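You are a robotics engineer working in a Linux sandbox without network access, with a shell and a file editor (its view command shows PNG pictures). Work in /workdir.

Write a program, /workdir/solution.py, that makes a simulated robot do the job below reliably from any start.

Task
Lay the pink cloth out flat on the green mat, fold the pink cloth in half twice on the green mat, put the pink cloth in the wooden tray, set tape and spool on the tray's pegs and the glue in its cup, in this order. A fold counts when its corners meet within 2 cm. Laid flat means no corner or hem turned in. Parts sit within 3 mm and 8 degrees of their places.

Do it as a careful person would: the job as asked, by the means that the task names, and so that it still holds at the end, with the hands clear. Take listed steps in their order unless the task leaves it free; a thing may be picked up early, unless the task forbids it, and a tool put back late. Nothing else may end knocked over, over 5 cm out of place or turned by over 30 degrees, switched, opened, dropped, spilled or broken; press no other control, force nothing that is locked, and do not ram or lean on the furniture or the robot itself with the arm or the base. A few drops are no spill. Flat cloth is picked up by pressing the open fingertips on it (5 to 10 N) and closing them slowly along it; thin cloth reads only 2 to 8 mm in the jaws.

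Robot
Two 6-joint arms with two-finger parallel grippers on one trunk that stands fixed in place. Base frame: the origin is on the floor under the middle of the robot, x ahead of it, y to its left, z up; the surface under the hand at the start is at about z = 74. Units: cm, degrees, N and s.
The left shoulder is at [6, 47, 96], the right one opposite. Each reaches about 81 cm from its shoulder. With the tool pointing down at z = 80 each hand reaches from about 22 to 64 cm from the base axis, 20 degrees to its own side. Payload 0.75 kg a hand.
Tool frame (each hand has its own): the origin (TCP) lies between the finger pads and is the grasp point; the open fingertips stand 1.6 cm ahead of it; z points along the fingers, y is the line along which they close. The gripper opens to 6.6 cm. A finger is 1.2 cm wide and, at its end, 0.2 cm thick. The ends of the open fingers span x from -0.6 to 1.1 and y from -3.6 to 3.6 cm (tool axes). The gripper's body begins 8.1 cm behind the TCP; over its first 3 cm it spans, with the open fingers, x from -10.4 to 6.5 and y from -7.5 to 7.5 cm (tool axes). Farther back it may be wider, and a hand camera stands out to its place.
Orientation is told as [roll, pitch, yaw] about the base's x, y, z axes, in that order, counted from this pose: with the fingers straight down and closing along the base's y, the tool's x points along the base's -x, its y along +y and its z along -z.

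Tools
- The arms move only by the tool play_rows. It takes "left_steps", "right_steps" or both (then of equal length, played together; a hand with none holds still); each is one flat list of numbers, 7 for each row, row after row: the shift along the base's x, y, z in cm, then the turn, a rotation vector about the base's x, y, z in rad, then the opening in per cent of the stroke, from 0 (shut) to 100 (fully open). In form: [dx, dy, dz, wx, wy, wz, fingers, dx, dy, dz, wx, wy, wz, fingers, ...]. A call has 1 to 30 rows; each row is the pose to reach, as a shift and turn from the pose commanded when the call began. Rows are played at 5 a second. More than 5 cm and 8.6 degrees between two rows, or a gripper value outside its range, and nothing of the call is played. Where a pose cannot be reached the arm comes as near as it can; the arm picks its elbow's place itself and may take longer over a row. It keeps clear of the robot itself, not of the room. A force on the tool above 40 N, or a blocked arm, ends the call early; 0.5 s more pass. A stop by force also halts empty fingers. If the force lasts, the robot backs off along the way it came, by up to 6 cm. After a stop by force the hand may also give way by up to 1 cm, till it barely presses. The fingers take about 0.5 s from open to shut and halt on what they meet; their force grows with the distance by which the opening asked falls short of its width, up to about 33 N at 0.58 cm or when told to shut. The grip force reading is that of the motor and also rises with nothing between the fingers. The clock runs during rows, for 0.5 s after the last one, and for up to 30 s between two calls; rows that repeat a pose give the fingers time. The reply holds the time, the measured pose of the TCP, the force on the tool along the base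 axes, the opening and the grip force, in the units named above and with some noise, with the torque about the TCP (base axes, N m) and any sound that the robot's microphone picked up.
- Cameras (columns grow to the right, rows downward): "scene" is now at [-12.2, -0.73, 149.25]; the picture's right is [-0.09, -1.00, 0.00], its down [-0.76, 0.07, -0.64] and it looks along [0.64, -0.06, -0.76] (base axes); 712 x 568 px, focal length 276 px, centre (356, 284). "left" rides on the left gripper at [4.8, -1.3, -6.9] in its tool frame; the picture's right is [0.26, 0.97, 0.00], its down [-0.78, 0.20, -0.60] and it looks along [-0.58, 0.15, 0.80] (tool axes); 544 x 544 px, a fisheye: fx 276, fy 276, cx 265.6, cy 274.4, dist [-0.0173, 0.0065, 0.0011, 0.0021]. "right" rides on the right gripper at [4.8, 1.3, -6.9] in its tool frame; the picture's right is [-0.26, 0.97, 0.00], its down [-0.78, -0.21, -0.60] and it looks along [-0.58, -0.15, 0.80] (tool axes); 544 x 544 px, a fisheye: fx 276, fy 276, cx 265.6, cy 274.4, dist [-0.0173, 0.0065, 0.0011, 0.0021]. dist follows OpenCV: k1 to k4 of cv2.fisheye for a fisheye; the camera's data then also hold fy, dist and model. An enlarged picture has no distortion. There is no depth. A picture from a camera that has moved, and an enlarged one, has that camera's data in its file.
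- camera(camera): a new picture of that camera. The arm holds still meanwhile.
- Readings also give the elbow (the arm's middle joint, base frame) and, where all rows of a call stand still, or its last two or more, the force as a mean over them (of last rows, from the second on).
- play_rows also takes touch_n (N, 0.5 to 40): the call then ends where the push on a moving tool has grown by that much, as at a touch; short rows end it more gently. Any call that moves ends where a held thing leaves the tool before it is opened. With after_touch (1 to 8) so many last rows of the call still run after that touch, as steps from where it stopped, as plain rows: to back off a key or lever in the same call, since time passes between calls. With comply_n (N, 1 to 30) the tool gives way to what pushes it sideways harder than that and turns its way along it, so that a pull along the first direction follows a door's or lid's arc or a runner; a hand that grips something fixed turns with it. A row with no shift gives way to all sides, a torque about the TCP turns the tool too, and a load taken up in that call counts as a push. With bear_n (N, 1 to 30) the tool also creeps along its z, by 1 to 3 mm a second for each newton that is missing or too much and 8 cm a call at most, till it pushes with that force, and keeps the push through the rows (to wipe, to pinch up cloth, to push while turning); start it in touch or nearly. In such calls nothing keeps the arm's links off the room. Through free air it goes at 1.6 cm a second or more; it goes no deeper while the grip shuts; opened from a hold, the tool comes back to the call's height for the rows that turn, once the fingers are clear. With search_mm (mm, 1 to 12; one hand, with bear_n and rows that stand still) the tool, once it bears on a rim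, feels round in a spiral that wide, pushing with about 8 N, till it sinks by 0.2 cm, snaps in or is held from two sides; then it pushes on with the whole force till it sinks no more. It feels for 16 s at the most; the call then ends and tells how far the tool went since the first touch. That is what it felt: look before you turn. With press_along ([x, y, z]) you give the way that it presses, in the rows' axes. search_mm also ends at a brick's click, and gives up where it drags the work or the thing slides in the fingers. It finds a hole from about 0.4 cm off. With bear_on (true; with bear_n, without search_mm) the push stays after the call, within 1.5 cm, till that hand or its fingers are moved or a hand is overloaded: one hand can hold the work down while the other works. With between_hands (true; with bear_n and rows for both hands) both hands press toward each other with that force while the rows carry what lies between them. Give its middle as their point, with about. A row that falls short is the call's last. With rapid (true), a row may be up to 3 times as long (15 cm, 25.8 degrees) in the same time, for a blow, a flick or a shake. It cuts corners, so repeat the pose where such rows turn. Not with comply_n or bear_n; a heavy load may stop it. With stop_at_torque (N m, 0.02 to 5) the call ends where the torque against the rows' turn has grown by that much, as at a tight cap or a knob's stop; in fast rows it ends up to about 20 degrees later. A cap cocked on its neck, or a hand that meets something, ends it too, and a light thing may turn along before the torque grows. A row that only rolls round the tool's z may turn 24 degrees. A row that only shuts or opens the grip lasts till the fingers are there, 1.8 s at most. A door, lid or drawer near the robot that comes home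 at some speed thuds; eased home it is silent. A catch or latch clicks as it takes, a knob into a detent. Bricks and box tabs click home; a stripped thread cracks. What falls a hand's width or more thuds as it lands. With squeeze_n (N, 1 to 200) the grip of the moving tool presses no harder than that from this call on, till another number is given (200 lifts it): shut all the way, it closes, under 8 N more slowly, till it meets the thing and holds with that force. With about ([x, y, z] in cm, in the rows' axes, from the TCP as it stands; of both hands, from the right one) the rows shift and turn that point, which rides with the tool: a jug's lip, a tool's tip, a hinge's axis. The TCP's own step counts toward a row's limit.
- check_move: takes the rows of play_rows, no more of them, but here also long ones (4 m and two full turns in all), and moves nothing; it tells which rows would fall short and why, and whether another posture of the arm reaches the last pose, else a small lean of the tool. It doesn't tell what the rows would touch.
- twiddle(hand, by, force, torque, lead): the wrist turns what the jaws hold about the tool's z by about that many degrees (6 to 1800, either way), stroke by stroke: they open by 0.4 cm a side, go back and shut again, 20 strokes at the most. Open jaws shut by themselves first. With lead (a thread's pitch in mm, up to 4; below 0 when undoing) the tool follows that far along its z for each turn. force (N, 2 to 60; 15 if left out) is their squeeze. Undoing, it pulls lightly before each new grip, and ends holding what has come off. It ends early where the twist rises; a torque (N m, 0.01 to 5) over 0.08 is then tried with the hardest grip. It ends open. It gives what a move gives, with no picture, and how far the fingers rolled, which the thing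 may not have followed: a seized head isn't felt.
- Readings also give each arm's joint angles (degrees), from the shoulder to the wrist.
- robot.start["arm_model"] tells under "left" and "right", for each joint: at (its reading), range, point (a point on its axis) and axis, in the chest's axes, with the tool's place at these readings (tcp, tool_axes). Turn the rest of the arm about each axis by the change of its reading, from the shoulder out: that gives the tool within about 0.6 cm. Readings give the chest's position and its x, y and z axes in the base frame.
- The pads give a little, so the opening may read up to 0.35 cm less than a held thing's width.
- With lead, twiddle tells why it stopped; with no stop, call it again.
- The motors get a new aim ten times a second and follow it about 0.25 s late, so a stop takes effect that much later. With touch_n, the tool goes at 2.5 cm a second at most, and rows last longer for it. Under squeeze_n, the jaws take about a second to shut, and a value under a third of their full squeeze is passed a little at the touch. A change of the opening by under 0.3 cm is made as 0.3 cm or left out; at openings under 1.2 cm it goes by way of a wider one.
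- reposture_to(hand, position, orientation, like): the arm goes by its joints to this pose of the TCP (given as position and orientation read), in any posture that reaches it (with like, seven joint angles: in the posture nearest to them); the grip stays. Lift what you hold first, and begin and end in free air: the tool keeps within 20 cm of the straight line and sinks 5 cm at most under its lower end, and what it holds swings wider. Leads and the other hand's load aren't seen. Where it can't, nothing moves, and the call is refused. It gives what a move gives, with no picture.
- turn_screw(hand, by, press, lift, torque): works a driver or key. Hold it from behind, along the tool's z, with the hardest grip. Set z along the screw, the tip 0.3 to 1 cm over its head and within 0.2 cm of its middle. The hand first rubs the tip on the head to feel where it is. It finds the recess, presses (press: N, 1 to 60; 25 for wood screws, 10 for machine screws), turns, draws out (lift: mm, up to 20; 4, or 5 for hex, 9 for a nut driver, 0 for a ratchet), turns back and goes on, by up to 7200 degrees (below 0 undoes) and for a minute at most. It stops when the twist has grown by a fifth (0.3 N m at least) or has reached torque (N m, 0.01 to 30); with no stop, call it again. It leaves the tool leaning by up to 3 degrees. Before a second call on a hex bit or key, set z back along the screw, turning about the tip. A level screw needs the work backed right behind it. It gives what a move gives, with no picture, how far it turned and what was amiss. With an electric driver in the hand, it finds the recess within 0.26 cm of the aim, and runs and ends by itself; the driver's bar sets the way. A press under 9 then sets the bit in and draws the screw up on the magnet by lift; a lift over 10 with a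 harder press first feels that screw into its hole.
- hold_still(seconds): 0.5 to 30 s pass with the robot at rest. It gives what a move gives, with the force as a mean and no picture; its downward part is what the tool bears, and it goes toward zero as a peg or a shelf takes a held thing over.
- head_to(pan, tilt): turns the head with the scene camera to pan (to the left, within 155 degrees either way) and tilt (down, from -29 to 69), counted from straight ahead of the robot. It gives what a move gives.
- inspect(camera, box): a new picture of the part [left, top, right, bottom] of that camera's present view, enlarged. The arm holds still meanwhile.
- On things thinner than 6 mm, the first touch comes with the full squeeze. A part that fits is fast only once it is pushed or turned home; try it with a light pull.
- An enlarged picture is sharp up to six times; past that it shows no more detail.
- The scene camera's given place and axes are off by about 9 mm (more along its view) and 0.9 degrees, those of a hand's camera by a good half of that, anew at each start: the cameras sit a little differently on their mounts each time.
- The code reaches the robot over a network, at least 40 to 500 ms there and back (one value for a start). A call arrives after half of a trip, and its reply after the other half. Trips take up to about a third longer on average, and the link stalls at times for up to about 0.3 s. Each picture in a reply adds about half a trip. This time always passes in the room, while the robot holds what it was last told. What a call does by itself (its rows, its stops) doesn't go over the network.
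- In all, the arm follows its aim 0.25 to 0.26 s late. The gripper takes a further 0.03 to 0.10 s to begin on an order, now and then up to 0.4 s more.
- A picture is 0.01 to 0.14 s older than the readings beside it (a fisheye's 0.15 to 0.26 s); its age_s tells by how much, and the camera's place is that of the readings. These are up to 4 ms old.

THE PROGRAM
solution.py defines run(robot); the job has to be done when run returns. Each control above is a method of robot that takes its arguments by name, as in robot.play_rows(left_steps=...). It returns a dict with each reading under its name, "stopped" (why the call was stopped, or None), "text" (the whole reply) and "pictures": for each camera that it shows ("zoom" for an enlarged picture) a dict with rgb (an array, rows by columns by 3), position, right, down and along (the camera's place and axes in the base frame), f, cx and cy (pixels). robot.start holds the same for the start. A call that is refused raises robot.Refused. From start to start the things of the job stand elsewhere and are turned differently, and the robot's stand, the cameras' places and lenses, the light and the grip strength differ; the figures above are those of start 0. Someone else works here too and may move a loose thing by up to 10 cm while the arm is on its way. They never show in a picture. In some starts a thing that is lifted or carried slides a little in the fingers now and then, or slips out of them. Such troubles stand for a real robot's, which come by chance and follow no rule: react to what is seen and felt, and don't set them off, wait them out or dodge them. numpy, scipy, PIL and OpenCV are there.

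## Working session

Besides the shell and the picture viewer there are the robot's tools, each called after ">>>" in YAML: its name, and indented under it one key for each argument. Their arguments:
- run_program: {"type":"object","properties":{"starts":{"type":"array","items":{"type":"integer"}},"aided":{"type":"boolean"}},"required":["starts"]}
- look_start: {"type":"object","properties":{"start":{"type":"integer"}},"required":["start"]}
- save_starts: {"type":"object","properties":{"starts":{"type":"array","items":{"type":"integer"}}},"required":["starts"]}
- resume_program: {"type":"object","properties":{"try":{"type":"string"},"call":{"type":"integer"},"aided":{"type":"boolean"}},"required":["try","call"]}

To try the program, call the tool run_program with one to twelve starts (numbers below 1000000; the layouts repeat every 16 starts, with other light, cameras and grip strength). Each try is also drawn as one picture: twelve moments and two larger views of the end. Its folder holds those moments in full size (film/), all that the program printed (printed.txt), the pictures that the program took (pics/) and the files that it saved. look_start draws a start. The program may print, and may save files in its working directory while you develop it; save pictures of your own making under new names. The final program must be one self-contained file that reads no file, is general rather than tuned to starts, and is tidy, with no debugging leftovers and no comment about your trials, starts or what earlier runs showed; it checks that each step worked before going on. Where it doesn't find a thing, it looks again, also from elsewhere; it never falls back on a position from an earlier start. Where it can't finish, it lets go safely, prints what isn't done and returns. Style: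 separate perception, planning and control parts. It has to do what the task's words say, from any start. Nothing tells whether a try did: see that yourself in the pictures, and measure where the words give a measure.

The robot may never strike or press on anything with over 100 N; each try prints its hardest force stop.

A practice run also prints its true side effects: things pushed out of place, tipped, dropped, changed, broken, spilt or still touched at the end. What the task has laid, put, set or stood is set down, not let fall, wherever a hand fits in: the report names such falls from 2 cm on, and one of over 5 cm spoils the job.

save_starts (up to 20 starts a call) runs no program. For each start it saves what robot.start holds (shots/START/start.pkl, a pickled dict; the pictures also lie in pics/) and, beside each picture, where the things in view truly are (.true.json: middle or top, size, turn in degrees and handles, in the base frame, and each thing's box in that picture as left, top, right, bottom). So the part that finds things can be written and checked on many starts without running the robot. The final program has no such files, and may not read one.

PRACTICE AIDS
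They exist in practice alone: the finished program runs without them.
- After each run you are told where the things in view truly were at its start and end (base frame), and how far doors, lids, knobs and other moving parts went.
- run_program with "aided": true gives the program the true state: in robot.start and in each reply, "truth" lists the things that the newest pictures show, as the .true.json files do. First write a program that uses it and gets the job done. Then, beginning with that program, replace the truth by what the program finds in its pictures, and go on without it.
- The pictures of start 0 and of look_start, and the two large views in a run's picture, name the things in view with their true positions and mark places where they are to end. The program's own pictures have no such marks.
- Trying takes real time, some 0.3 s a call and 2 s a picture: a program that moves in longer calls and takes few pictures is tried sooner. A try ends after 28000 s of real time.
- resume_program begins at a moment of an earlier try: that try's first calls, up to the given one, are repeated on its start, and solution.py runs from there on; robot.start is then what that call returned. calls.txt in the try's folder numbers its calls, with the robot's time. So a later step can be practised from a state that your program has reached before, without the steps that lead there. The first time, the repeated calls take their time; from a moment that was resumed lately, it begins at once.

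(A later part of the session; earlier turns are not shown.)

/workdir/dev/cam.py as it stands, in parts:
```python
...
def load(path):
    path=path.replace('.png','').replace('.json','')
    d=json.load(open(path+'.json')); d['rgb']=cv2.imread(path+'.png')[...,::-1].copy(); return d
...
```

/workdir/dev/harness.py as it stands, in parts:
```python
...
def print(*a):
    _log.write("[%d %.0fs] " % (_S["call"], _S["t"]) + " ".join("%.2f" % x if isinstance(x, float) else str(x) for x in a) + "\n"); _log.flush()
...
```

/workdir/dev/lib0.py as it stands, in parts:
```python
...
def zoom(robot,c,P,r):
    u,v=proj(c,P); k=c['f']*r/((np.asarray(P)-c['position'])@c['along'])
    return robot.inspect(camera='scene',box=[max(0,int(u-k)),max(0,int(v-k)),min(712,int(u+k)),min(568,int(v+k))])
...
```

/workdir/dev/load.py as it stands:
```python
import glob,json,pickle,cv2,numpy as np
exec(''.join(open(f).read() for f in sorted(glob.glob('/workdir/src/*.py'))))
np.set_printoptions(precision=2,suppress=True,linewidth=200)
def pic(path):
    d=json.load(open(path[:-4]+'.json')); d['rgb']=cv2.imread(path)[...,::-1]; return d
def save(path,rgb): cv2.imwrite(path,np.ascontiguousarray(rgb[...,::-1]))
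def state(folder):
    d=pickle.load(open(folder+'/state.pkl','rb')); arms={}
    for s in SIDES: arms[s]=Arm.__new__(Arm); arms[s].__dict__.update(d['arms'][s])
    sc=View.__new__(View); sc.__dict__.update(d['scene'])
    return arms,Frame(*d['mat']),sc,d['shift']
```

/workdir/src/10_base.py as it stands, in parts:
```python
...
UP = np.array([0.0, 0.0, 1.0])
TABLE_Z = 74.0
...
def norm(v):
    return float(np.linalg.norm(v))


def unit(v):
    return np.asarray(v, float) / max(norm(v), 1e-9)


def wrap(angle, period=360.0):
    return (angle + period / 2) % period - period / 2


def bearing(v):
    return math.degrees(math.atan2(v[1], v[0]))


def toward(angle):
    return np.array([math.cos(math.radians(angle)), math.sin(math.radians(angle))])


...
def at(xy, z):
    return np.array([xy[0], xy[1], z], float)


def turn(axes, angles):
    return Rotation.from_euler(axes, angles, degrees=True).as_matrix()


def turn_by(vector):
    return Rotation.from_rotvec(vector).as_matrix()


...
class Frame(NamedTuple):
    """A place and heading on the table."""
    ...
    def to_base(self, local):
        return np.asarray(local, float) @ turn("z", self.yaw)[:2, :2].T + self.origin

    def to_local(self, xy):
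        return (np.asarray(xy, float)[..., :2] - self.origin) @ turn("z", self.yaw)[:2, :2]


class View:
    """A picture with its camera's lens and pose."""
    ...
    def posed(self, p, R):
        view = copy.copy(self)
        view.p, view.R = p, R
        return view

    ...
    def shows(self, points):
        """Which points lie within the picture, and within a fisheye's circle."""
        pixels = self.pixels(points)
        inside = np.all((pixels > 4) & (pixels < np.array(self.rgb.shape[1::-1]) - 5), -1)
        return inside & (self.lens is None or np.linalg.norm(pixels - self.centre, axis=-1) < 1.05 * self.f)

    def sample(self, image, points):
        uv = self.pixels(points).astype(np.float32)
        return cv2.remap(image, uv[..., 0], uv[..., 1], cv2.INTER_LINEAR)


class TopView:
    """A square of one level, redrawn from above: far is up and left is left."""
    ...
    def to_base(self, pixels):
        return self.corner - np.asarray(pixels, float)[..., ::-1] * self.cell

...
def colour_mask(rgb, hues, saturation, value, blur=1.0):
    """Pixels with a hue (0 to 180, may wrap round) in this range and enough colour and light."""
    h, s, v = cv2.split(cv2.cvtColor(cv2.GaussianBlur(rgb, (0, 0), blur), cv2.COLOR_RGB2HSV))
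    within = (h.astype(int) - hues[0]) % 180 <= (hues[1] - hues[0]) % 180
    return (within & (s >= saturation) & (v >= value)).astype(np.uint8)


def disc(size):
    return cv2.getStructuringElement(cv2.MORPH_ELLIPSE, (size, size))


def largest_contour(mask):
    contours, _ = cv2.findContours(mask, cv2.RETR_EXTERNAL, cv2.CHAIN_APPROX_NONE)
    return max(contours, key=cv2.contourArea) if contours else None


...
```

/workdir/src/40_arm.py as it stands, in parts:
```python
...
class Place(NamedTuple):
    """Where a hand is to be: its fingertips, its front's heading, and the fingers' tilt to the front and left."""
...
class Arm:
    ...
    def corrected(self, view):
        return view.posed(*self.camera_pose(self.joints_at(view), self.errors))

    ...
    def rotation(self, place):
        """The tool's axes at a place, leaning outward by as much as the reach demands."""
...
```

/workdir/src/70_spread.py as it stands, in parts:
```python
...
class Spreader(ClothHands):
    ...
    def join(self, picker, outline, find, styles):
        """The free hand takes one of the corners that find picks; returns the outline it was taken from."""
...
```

View /tmp/m.png

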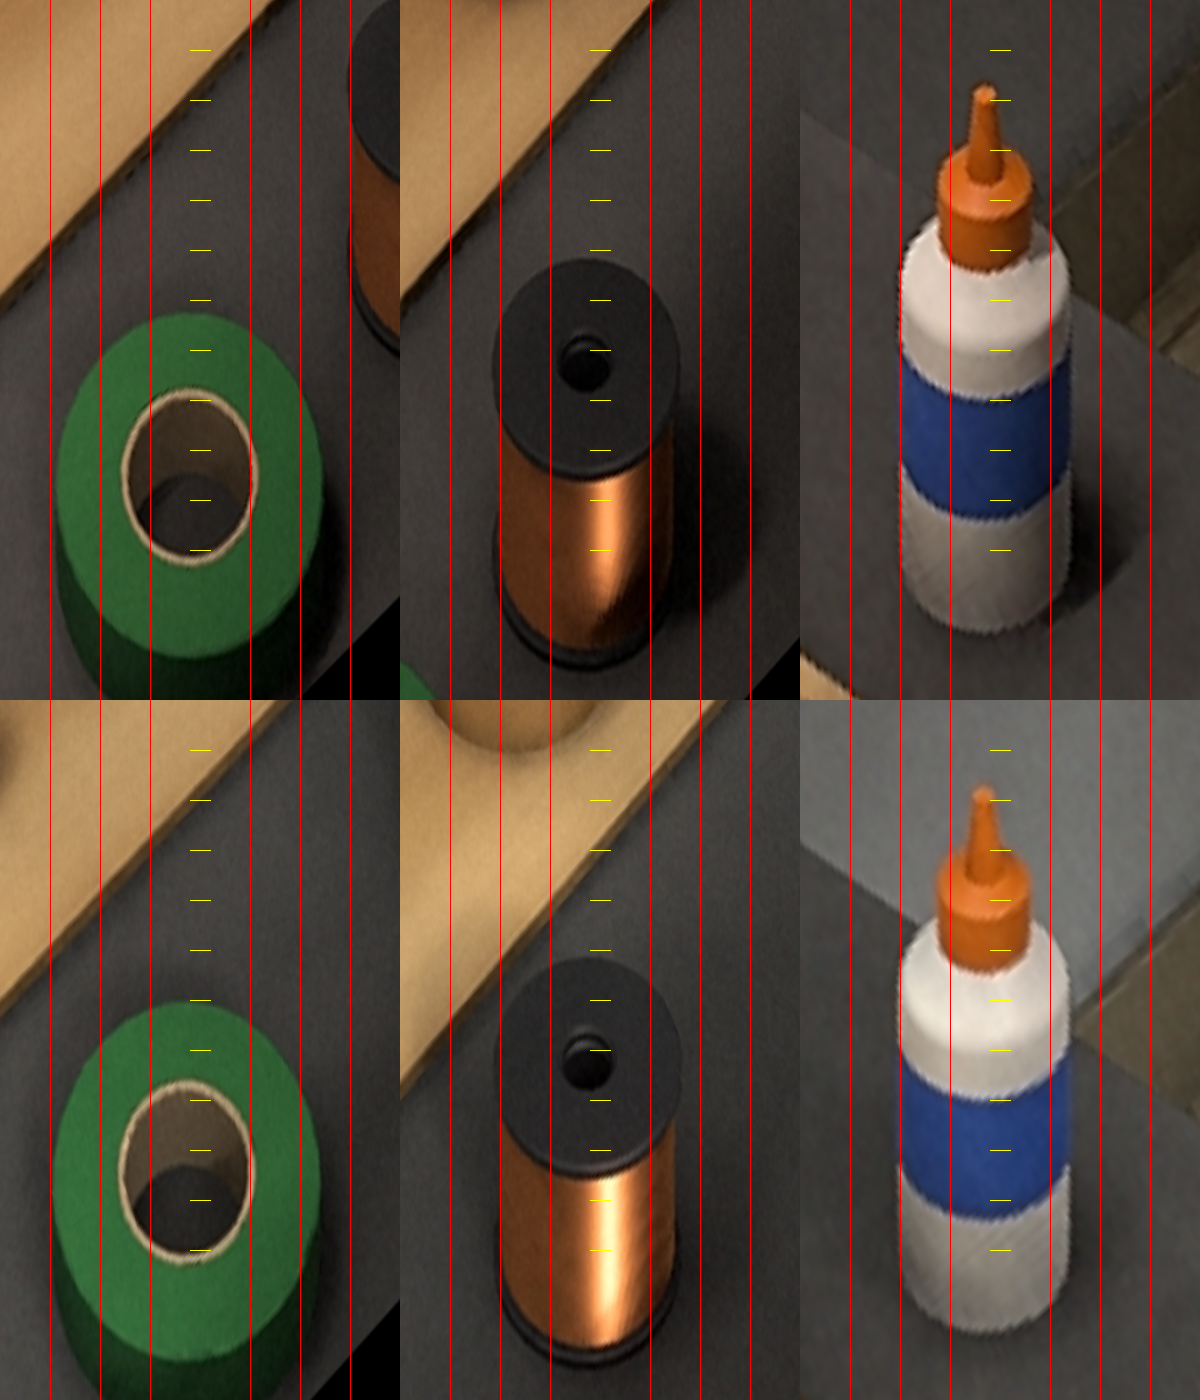

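```bash
cd /workdir; cat > dev/t5.py <<'E'
exec(open('/workdir/dev/load.py').read())
for n in range(16):
    st=pickle.load(open(f'shots/{n}/start.pkl','rb')); line=''
    for cam in ('scene','right'):
        rgb=st['pictures'][cam]['rgb']; hsv=cv2.cvtColor(cv2.GaussianBlur(rgb,(0,0),.6),cv2.COLOR_RGB2HSV)
        th={t['name']:t for t in json.load(open(f'shots/{n}/pics/000_{cam}.true.json'))['things']}
        for name,h in (('narrow green tape roll',(45,74)),('copper wire spool',(0,25)),('small white glue bottle',(100,130)),('wooden tray',(5,35))):
            if name in th and 'box' in th[name]:
                l,t,r,b=th[name]['box']; x=hsv[t:b,l:r].reshape(-1,3); x=x[(x[:,0]>=h[0])&(x[:,0]<=h[1])&(x[:,1]>60)&(x[:,2]>25)]
                line+=' %s %s'%(name.split()[-2][:4],' '.join('%d-%d'%tuple(np.percentile(x[:,k],(15,85))) for k in range(3)) if len(x) else '')
        line+=' ||'
    print(n,line)
run='runs/042_start1'; arms,mat,sc,shift=state(run)
v=View(pic(sorted(glob.glob(f'{run}/pics/*zoom.png'))[-2])).posed(sc.p,sc.R)
a=arms['right']; p=at(a.shoulder[:2]+27*toward(8),102); R=a.rotation(Place(p,8.0))
out=[]
for x0 in (1.0,-0.6):
    y,z=np.meshgrid(np.arange(9,-9,-.025),np.arange(-14,3,.025))
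    im=v.sample(cv2.convertScaleAbs(v.rgb,alpha=2.2),p+np.dstack([x0-.35+0*y,y,z])@R.T).copy()
    im[::40]=(255,255,0); im[:,::40]=(255,255,0); im[560]=(255,0,0); im[:,360]=(255,0,0); out.append(im)
save('/tmp/m.png',np.hstack(out))
E
python3 dev/t5.py
```

```text
0  tape 55-62 83-121 50-107 wire 11-14 90-178 56-180 glue 112-114 84-159 73-97 wood 16-17 114-139 118-191 || tape 60-64 96-135 84-123 wire 11-14 92-174 50-80 glue 111-113 84-165 78-106 wood 17-18 102-124 134-201 ||
1  tape 57-64 80-121 78-111 wire 8-11 93-200 47-85 glue 112-115 81-173 68-99 wood 15-17 102-128 136-232 || tape 64-67 86-134 102-152 wire 10-12 93-165 68-122 glue 112-113 94-175 122-159 wood 17-23 73-108 184-254 ||
2  tape 55-63 78-118 54-101 wire 11-12 91-176 52-120 glue 112-114 83-164 84-106 wood 17-18 103-130 124-234 || tape 62-65 96-136 91-119 wire 12-13 98-174 54-93 glue 111-112 95-175 106-143 wood 18-21 93-121 167-254 ||
3  tape 51-60 84-116 64-104 wire 10-12 90-198 46-129 glue 112-115 99-156 56-99 wood 15-16 117-145 108-230 || tape 59-63 99-125 87-124 wire 10-11 106-179 64-107 glue 112-114 95-163 96-137 wood 15-17 106-130 155-252 ||
4  tape 56-64 86-117 74-138 wire 9-12 83-169 63-88 glue 112-114 74-164 79-101 wood 16-18 98-127 139-234 || tape 55-61 90-123 121-162 wire 10-12 72-165 72-103 glue 112-114 80-153 111-132 wood 16-22 83-126 184-255 ||
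5  tape 53-61 88-126 58-113 wire 11-13 93-188 51-109 glue 111-115 87-161 53-92 wood 16-18 109-144 127-210 || tape  wire  glue  wood 17-22 80-126 165-244 ||
6  tape 59-65 84-124 55-112 wire 10-16 81-169 59-152 glue 111-113 85-180 86-113 wood 16-18 97-127 134-220 || tape 60-63 92-126 104-152 wire 10-12 96-173 80-141 glue 112-114 90-172 121-146 wood 16-21 82-123 184-255 ||
7  tape 60-66 84-134 47-104 wire 11-16 90-172 51-155 glue 111-112 87-185 65-82 wood 17-19 99-126 110-190 || tape 58-62 97-126 110-137 wire 10-12 82-170 53-82 glue 112-115 85-161 88-106 wood 16-17 108-130 165-248 ||
8  tape 57-63 83-124 47-112 wire 11-13 104-181 60-159 glue 112-113 95-170 73-88 wood 17-18 102-132 133-227 || tape 56-62 91-125 97-139 wire 10-12 91-179 85-134 glue 112-114 83-158 109-135 wood 16-22 78-125 170-255 ||
9  tape 60-67 82-125 61-120 wire 8-11 95-175 42-98 glue 113-115 85-173 82-106 wood 16-17 91-118 158-240 || tape 65-68 84-134 110-152 wire 9-12 90-162 70-117 glue 112-114 85-174 122-153 wood 17-22 70-102 191-237 ||
10  tape 57-64 87-123 71-123 wire 10-14 79-174 60-164 glue 112-114 97-173 95-120 wood 16-17 105-132 141-241 || tape 56-62 95-122 83-118 wire 9-11 88-179 62-97 glue 112-115 90-170 95-112 wood 15-16 112-133 157-245 ||
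11  tape 53-61 86-124 62-130 wire 11-13 89-188 35-86 glue 112-114 76-151 94-112 wood 17-19 108-138 140-221 || tape  wire 10-12 97-177 69-137 glue 112-114 94-157 124-147 wood 16-23 74-123 178-255 ||
12  tape 57-64 85-125 48-91 wire 9-12 99-182 44-126 glue 112-115 80-169 61-75 wood 15-17 109-132 104-173 || tape 63-65 95-133 86-129 wire 11-12 101-171 62-98 glue  wood 17-18 97-119 155-236 ||
13  tape 65-70 92-135 99-136 wire 11-13 77-179 40-96 glue 111-112 83-185 102-130 wood 18-20 82-116 141-226 || tape  wire  glue  wood 17-21 73-107 148-227 ||
14  tape 58-66 84-130 38-93 wire 9-12 106-177 55-148 glue 112-115 78-175 76-90 wood 16-17 99-129 119-200 || tape 64-68 86-135 78-118 wire 10-12 95-167 62-90 glue 112-114 88-178 100-120 wood 17-18 87-109 164-239 ||
15  tape 60-66 84-124 59-120 wire 9-12 90-174 54-103 glue 112-115 92-173 80-97 wood 15-17 98-122 135-220 || tape 69-71 112-140 115-144 wire 10-12 96-156 61-99 glue 112-113 85-185 111-147 wood 17-21 67-93 160-219 ||
```

View /tmp/m.png

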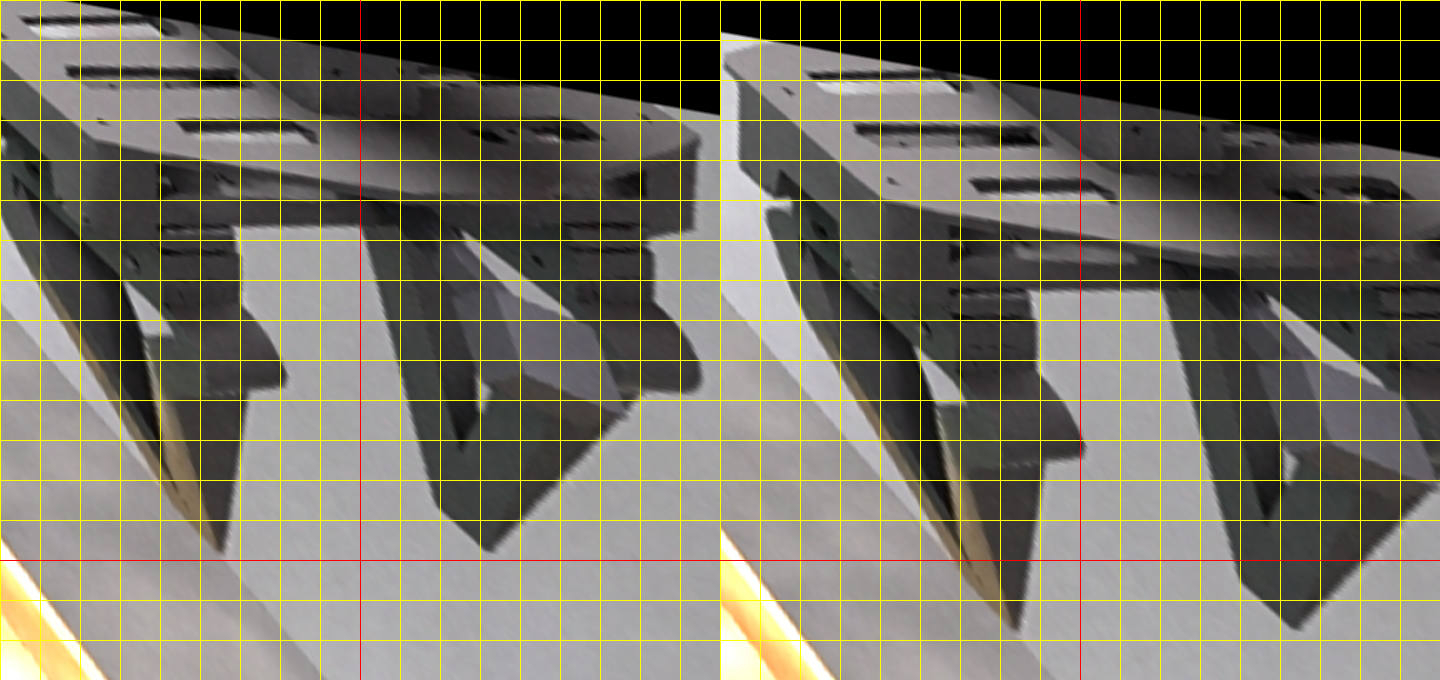

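```bash
cd /workdir; cat > src/30_part_vision.py <<'E'

# ======================================================================== perception: tray and parts

TRAY_Z = 74.5                    # its floor, and the plate with the pegs and the cup
TRAY_RIM_Z = 76.6
TRAY_HALF = 12.5                 # the tray's frame lies in the middle of its box
TRAY_NEAR = -21.5


class Part(NamedTuple):
    """A round part. Rings are (radius, height over the foot); those on top are seen whole."""
    name: str
    radius: float
    height: float
    colour: tuple
    painted: tuple               # rings that show the colour
    bare: tuple                  # rings that do not
    rims: tuple                  # rings that show as edges
    flank: tuple                 # radius and heights of the side whose outline shows
    grip: float                  # height of the fingertips over the foot
    seat: tuple                  # its place in the tray's frame
    lip: float                   # height of its peg or cup


PARTS = (
    Part("tape", 2.7, 1.6, ((48, 74), 70, 28), ((1.8, 1.6), (2.3, 1.6)), ((1.0, 1.6), (3.3, 1.6)),
         ((1.33, 1.6), (2.7, 1.6), (2.7, 0.0)), (2.7, 0.3, 1.3), 0.35, (-17.3, 8.2), 1.85),
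    Part("spool", 1.9, 4.0, ((3, 14), 115, 25), ((1.75, 0.6), (1.75, 1.3), (1.75, 2.0)), ((1.3, 4.0), (2.7, 0.0)),
         ((0.52, 4.0), (1.9, 4.0), (1.9, 0.0), (1.75, 0.25)), (1.75, 0.5, 2.8), 0.9, (-17.3, 0.03), 3.0),
    Part("glue", 1.7, 9.4, ((104, 122), 110, 35), ((1.7, 2.7), (1.7, 3.4), (1.7, 4.1)), ((1.7, 1.2), (1.7, 5.5)),
         ((1.7, 0.05), (1.7, 2.2), (1.7, 4.6), (0.95, 6.5)), (1.7, 0.4, 5.6), 3.2, (-17.3, -8.0), 1.9),
)


def fit_edges(view, edges, start, spread, reaches):
    """Moves a model until its edges lie on the picture's.

    edges(x) gives points on the model's edges and the edges' directions. spread is how far each
    parameter is expected to be from start. Returns the parameters and the share of points that fit.
    """
    image = cv2.GaussianBlur(view.rgb.astype(np.float32), (0, 0), 0.8)
    x = np.array(start, float)
    for reach in reaches:
        points, ways = edges(x)
        pixels, shown = view.pixels(points), view.shows(points)
        ways = view.pixels(points + 0.01 * ways) - pixels
        normals = ways[:, ::-1] * [1, -1] / np.maximum(np.linalg.norm(ways, axis=1, keepdims=True), 1e-9)
        steps = np.arange(-reach - 1.0, reach + 1.1, 0.25)
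        lines = (pixels[:, None] + steps[:, None] * normals[:, None]).astype(np.float32)
        profiles = cv2.remap(image, lines[..., 0], lines[..., 1], cv2.INTER_CUBIC, borderMode=cv2.BORDER_REPLICATE)
        contrast = np.linalg.norm(profiles[:, 8:] - profiles[:, :-8], axis=2)
        best = (np.sqrt(contrast) * np.exp(-0.3 * (steps[4:-4] / reach) ** 2)).argmax(1)
        targets = pixels + steps[4:-4][best, None] * normals
        weights = shown * np.clip(contrast.max(1) / (profiles.mean((1, 2)) + 30.0) / 0.15 - 0.3, 0.0, 1.0)

        def misses(x):
            return ((view.pixels(edges(x)[0]) - targets) * normals).sum(1)

        def misfit(x):
            miss = misses(x) * 3.0 / reach
            return np.r_[weights * np.sign(miss) * np.sqrt(np.log1p(miss ** 2)), (x - start) / spread]

        x = least_squares(misfit, x, x_scale=spread, max_nfev=12).x
    return x, np.sum((np.abs(misses(x)) < 2.0) & (weights > 0.2)) / max(shown.sum(), 0.4 * len(shown))


def segment(a, b, count):
    return np.linspace(a, b, count), np.tile(unit(np.subtract(b, a)), (count, 1))


def joined(pieces):
    return tuple(np.concatenate(column, -2) for column in zip(*pieces))


def fit_tray(view, tray):
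    """The tray's frame from the edges of its plate, or None."""
    ends = [np.array([TRAY_NEAR, side * TRAY_HALF, TRAY_Z]) for side in (1, -1)]
    points, ways = joined([segment(*ends, 50)] + [segment(end, end + [8.0, 0.0, 0.0], 25) for end in ends])

    def edges(x):
        return points @ turn("z", x[2]).T + at(x, 0.0), ways @ turn("z", x[2]).T

    x, share = fit_edges(view, edges, np.r_[tray.origin, tray.yaw], np.array([1.0, 1.0, 2.0]), (14, 7, 3))
    return Frame(x[:2], x[2]) if share > 0.55 else None


def find_tray(view, centre):
    top = TopView(view, centre, 40.0, TRAY_Z, 0.15)
    contour = largest_contour(cv2.morphologyEx(colour_mask(top.rgb, (13, 28), 50, 70), cv2.MORPH_OPEN, disc(5)))
    if contour is None or cv2.contourArea(contour) * top.cell ** 2 < 200.0:
        return None
    edge = top.to_base(contour[:, 0]).astype(np.float32)
    box = cv2.boxPoints(cv2.minAreaRect(edge))
    axes = Frame(np.zeros(2), wrap(bearing(box[1] - box[0]), 90.0))
    local = axes.to_local(edge)
    left = local[:, 1].max()
    near = np.percentile(local[local[:, 0] < local[:, 0].min() + 4.0, 0], 30)
    rough = Frame(axes.to_base([near - TRAY_NEAR, left - TRAY_HALF]), axes.yaw)
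    return fit_tray(view, fit_tray(view, rough) or rough)


def rings_seen(part, rings, eye, count):
    """Points and directions on what an eye sees of these rings; eye is taken from the part's foot."""
    facing = np.arctan2(eye[..., 1], eye[..., 0])[..., None]
    distance = np.maximum(np.hypot(eye[..., 0], eye[..., 1]), 1e-6)[..., None]
    pieces = []
    for radius, z in rings:
        half = 3.05 if z == part.height else 0.9 * np.arccos(np.minimum(radius / distance, 0.95))
        angles = facing + half * np.linspace(-1.0, 1.0, count)
        out = np.stack([np.cos(angles), np.sin(angles), np.zeros_like(angles)], -1)
        pieces.append((radius * out + z * UP, np.cross(UP, out)))
    return joined(pieces)


def colour_score(view, part, feet):
    """How well the part's colour shows where it would if the part stood at each of these feet, up to 1."""
    mask = colour_mask(view.rgb, *part.colour)

    def share(rings):
        return view.sample(mask, feet[:, None] + rings_seen(part, rings, view.p - feet, 7)[0]).mean(1)

    return share(part.painted) - 1.5 * share(part.bare)


def fit_part(view, part, foot, axes, spread):
    """The foot and the axis of a part from its edges, and the share of them that fit.

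    The part may shift along the three axes and lean about the first two, by about spread (cm, rad).
    """
    def pose(x):
        lean = turn_by(axes[:, :2] @ x[3:])
        return foot + axes @ x[:3] + part.grip * (UP - lean @ UP), lean

    def edges(x):
        place, lean = pose(x)
        eye = (view.p - place) @ lean
        radius, low, high = part.flank
        graze = math.degrees(math.acos(min(radius / norm(eye[:2]), 0.95)))
        sides = [radius * toward(bearing(eye) + way * graze) for way in (1, -1)]
        points, ways = joined([rings_seen(part, part.rims, eye, 24)] + [segment(at(s, low), at(s, high), 10) for s in sides])
        return place + points @ lean.T, ways @ lean.T

    x, share = fit_edges(view, edges, np.zeros(5), np.array(spread), (12, 7, 4))
    place, lean = pose(x)
    return place, lean @ UP, share


def find_part(view, part, centre, half, z=TABLE_Z):
    """The foot of a part that stands upright at this level within a square, or None."""
    steps = np.arange(-half, half, max(half / 80.0, 0.1))
    feet = np.array([[centre[0] + x, centre[1] + y, z] for x in steps for y in steps])
    scores = colour_score(view, part, feet)
    if scores.max() < 0.5:
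        return None
    best = (scores > scores.max() - 0.12) & (np.linalg.norm(feet - feet[scores.argmax()], axis=1) < 1.5)
    foot, _, share = fit_part(view, part, feet[best].mean(0), np.eye(3), (0.4, 0.4, 0.01, 0.001, 0.001))
    return foot if share > 0.35 else None
E
cat > dev/t6.py <<'E'
exec(open('/workdir/dev/load.py').read())
import time
N={'tape':'narrow green tape roll','spool':'copper wire spool','glue':'small white glue bottle'}
fp=fit_part
def fit_part(*a):
    r=fp(*a); print('   share %.2f'%r[2],end=''); return r
for run in sorted(glob.glob('runs/042_start*')):
    arms,mat,sc,shift=state(run); n=run.split('start')[1]
    things={t['name']:t for t in json.load(open(f'shots/{n}/pics/000_scene.true.json'))['things']}
    v=View(pic(sorted(glob.glob(f'{run}/pics/*zoom.png'))[-2])).posed(sc.p,sc.R)
    t=time.time(); T=find_tray(v,mat.to_base([0,-40])); print(run,T and mat.to_local(T.origin),time.time()-t)
    for p in PARTS:
        t=time.time(); f=find_part(v,p,T.to_base([-20,0]),25); tr=np.array(things[N[p.name]]['centre'][:2])-things['green mat']['top'][:2]
        print('  ',p.name,None if f is None else mat.to_local(f)-tr,'%.2f'%(time.time()-t))
        for fn in sorted(glob.glob(f'{run}/pics/*right.png'))[-9:]:
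            h=arms['right'].corrected(View(pic(fn)))
            if h.shows(f[None]+[[3,0,0],[-3,0,0],[0,3,0],[0,-3,0],[0,0,p.height]]).all():
                g=find_part(h,p,f,3); print('      hand',fn[-13:],None if g is None else mat.to_local(g)-tr,h.p-f)
E
python3 dev/t6.py
```

```text
runs/042_start0 [  7.09 -36.72] 0.08346104621887207
   share 0.97   tape [0.25 0.16] 0.23
   share 0.79      hand 025_right.png [0.16 0.2 ] [ 7.98 -5.02 17.  ]
   share 0.90      hand 027_right.png [0.19 0.12] [ 8.87 -4.93 14.39]
      hand 035_right.png None [  8.81 -12.99  16.15]
   share 0.80      hand 037_right.png [0.01 0.03] [  8.54 -21.5   16.24]
   share 0.85      hand 043_right.png [0.01 0.21] [  1.21 -13.59  24.77]
   share 0.72   spool [0.14 0.22] 0.31
   share 0.82      hand 027_right.png [0.08 0.08] [ 8.28  4.81 14.39]
   share 0.84      hand 035_right.png [0.04 0.15] [ 8.22 -3.25 16.15]
      hand 037_right.png None [  7.96 -11.76  16.24]
      hand 043_right.png None [ 0.62 -3.86 24.77]
   share 0.90      hand 045_right.png [-0.01  0.23] [ 5.42  4.28 24.21]
   share 0.98   glue [0.16 0.32] 0.24
   share 0.62      hand 040_right.png [0.19 0.17] [-5.22 10.83 15.15]
   share 0.97      hand 045_right.png [0.05 0.27] [-7.3  21.18 24.21]
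runs/042_start1 [  7.09 -36.73] 0.06279993057250977
   share 0.86   tape [0.16 0.21] 0.20
   share 0.91      hand 023_right.png [0.05 0.22] [ 8.05 -4.27 17.37]
   share 0.72      hand 025_right.png [0.13 0.07] [ 9.59 -3.83 14.71]
      hand 033_right.png None [  9.17 -12.62  16.77]
   share 0.63      hand 035_right.png [0.04 0.09] [  8.91 -20.74  16.69]
   share 0.87      hand 040_right.png [-0.08  0.19] [  1.21 -12.5   25.02]
   share 0.80   spool [0.2  0.29] 0.25
   share 0.92      hand 025_right.png [0.22 0.18] [ 8.58  6.17 14.71]
   share 0.91      hand 033_right.png [0.15 0.22] [ 8.16 -2.61 16.77]
      hand 035_right.png None [  7.9  -10.73  16.69]
      hand 040_right.png None [ 0.2  -2.5  25.02]
   share 0.95      hand 043_right.png [0.11 0.24] [ 5.13  5.57 24.44]
   share 0.97   glue [0.19 0.32] 0.19
   share 0.98      hand 043_right.png [0.02 0.21] [ 4.64 17.03 24.44]
runs/042_start3 [  7.1  -36.73] 0.0568845272064209
   share 0.97   tape [0.15 0.16] 0.16
   share 0.89      hand 024_right.png [0.03 0.17] [ 6.84 -2.51 15.74]
   share 0.66      hand 026_right.png [0.12 0.08] [ 8.98 -2.82 12.79]
      hand 034_right.png None [  8.62 -10.31  14.58]
      hand 036_right.png None [  8.22 -18.91  15.11]
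   share 0.77      hand 042_right.png [-0.05  0.03] [  0.62 -11.    23.26]
   share 0.88   spool [0.14 0.28] 0.21
   share 0.92      hand 026_right.png [0.15 0.21] [ 9.07  4.25 12.79]
   share 0.90      hand 034_right.png [0.13 0.17] [ 8.71 -3.23 14.58]
      hand 036_right.png None [  8.32 -11.83  15.11]
      hand 042_right.png None [ 0.71 -3.92 23.26]
   share 0.90      hand 044_right.png [0.08 0.17] [ 6.99  4.15 22.47]
   share 0.95   glue [0.16 0.29] 0.18
   share 0.97      hand 039_right.png [ 0.16 -0.05] [-2.63 10.41 13.66]
   share 0.98      hand 044_right.png [0.05 0.03] [-4.41 21.05 22.47]
runs/042_start9 [  7.09 -36.75] 0.04511880874633789
   share 0.97   tape [0.14 0.24] 0.19
   share 0.77      hand 023_right.png [0.06 0.24] [ 6.65 -4.95 17.7 ]
   share 0.67      hand 026_right.png [0.16 0.15] [ 9.12 -4.54 15.05]
      hand 034_right.png None [  8.12 -13.18  16.94]
   share 0.48      hand 036_right.png [-0.02  0.21] [  8.06 -21.14  16.98]
   share 0.76      hand 041_right.png [-0.    0.24] [  0.26 -13.2   25.24]
   share 0.88      hand 044_right.png [-0.08  0.32] [ 4.99 -3.9  24.71]
   share 0.84   spool [0.17 0.3 ] 0.20
   share 0.87      hand 026_right.png [0.23 0.18] [ 9.06  3.99 15.05]
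   share 0.78      hand 034_right.png [0.12 0.22] [ 8.06 -4.64 16.94]
      hand 036_right.png None [  8.   -12.61  16.98]
      hand 041_right.png None [ 0.2  -4.67 25.24]
   share 0.91      hand 044_right.png [0.05 0.23] [ 4.93  4.63 24.71]
   share 0.97   glue [0.23 0.23] 0.25
   share 0.98      hand 036_right.png [0.05 0.25] [ 8.71 -2.23 16.98]
   share 0.97      hand 044_right.png [0.03 0.17] [ 5.64 15.01 24.71]
```

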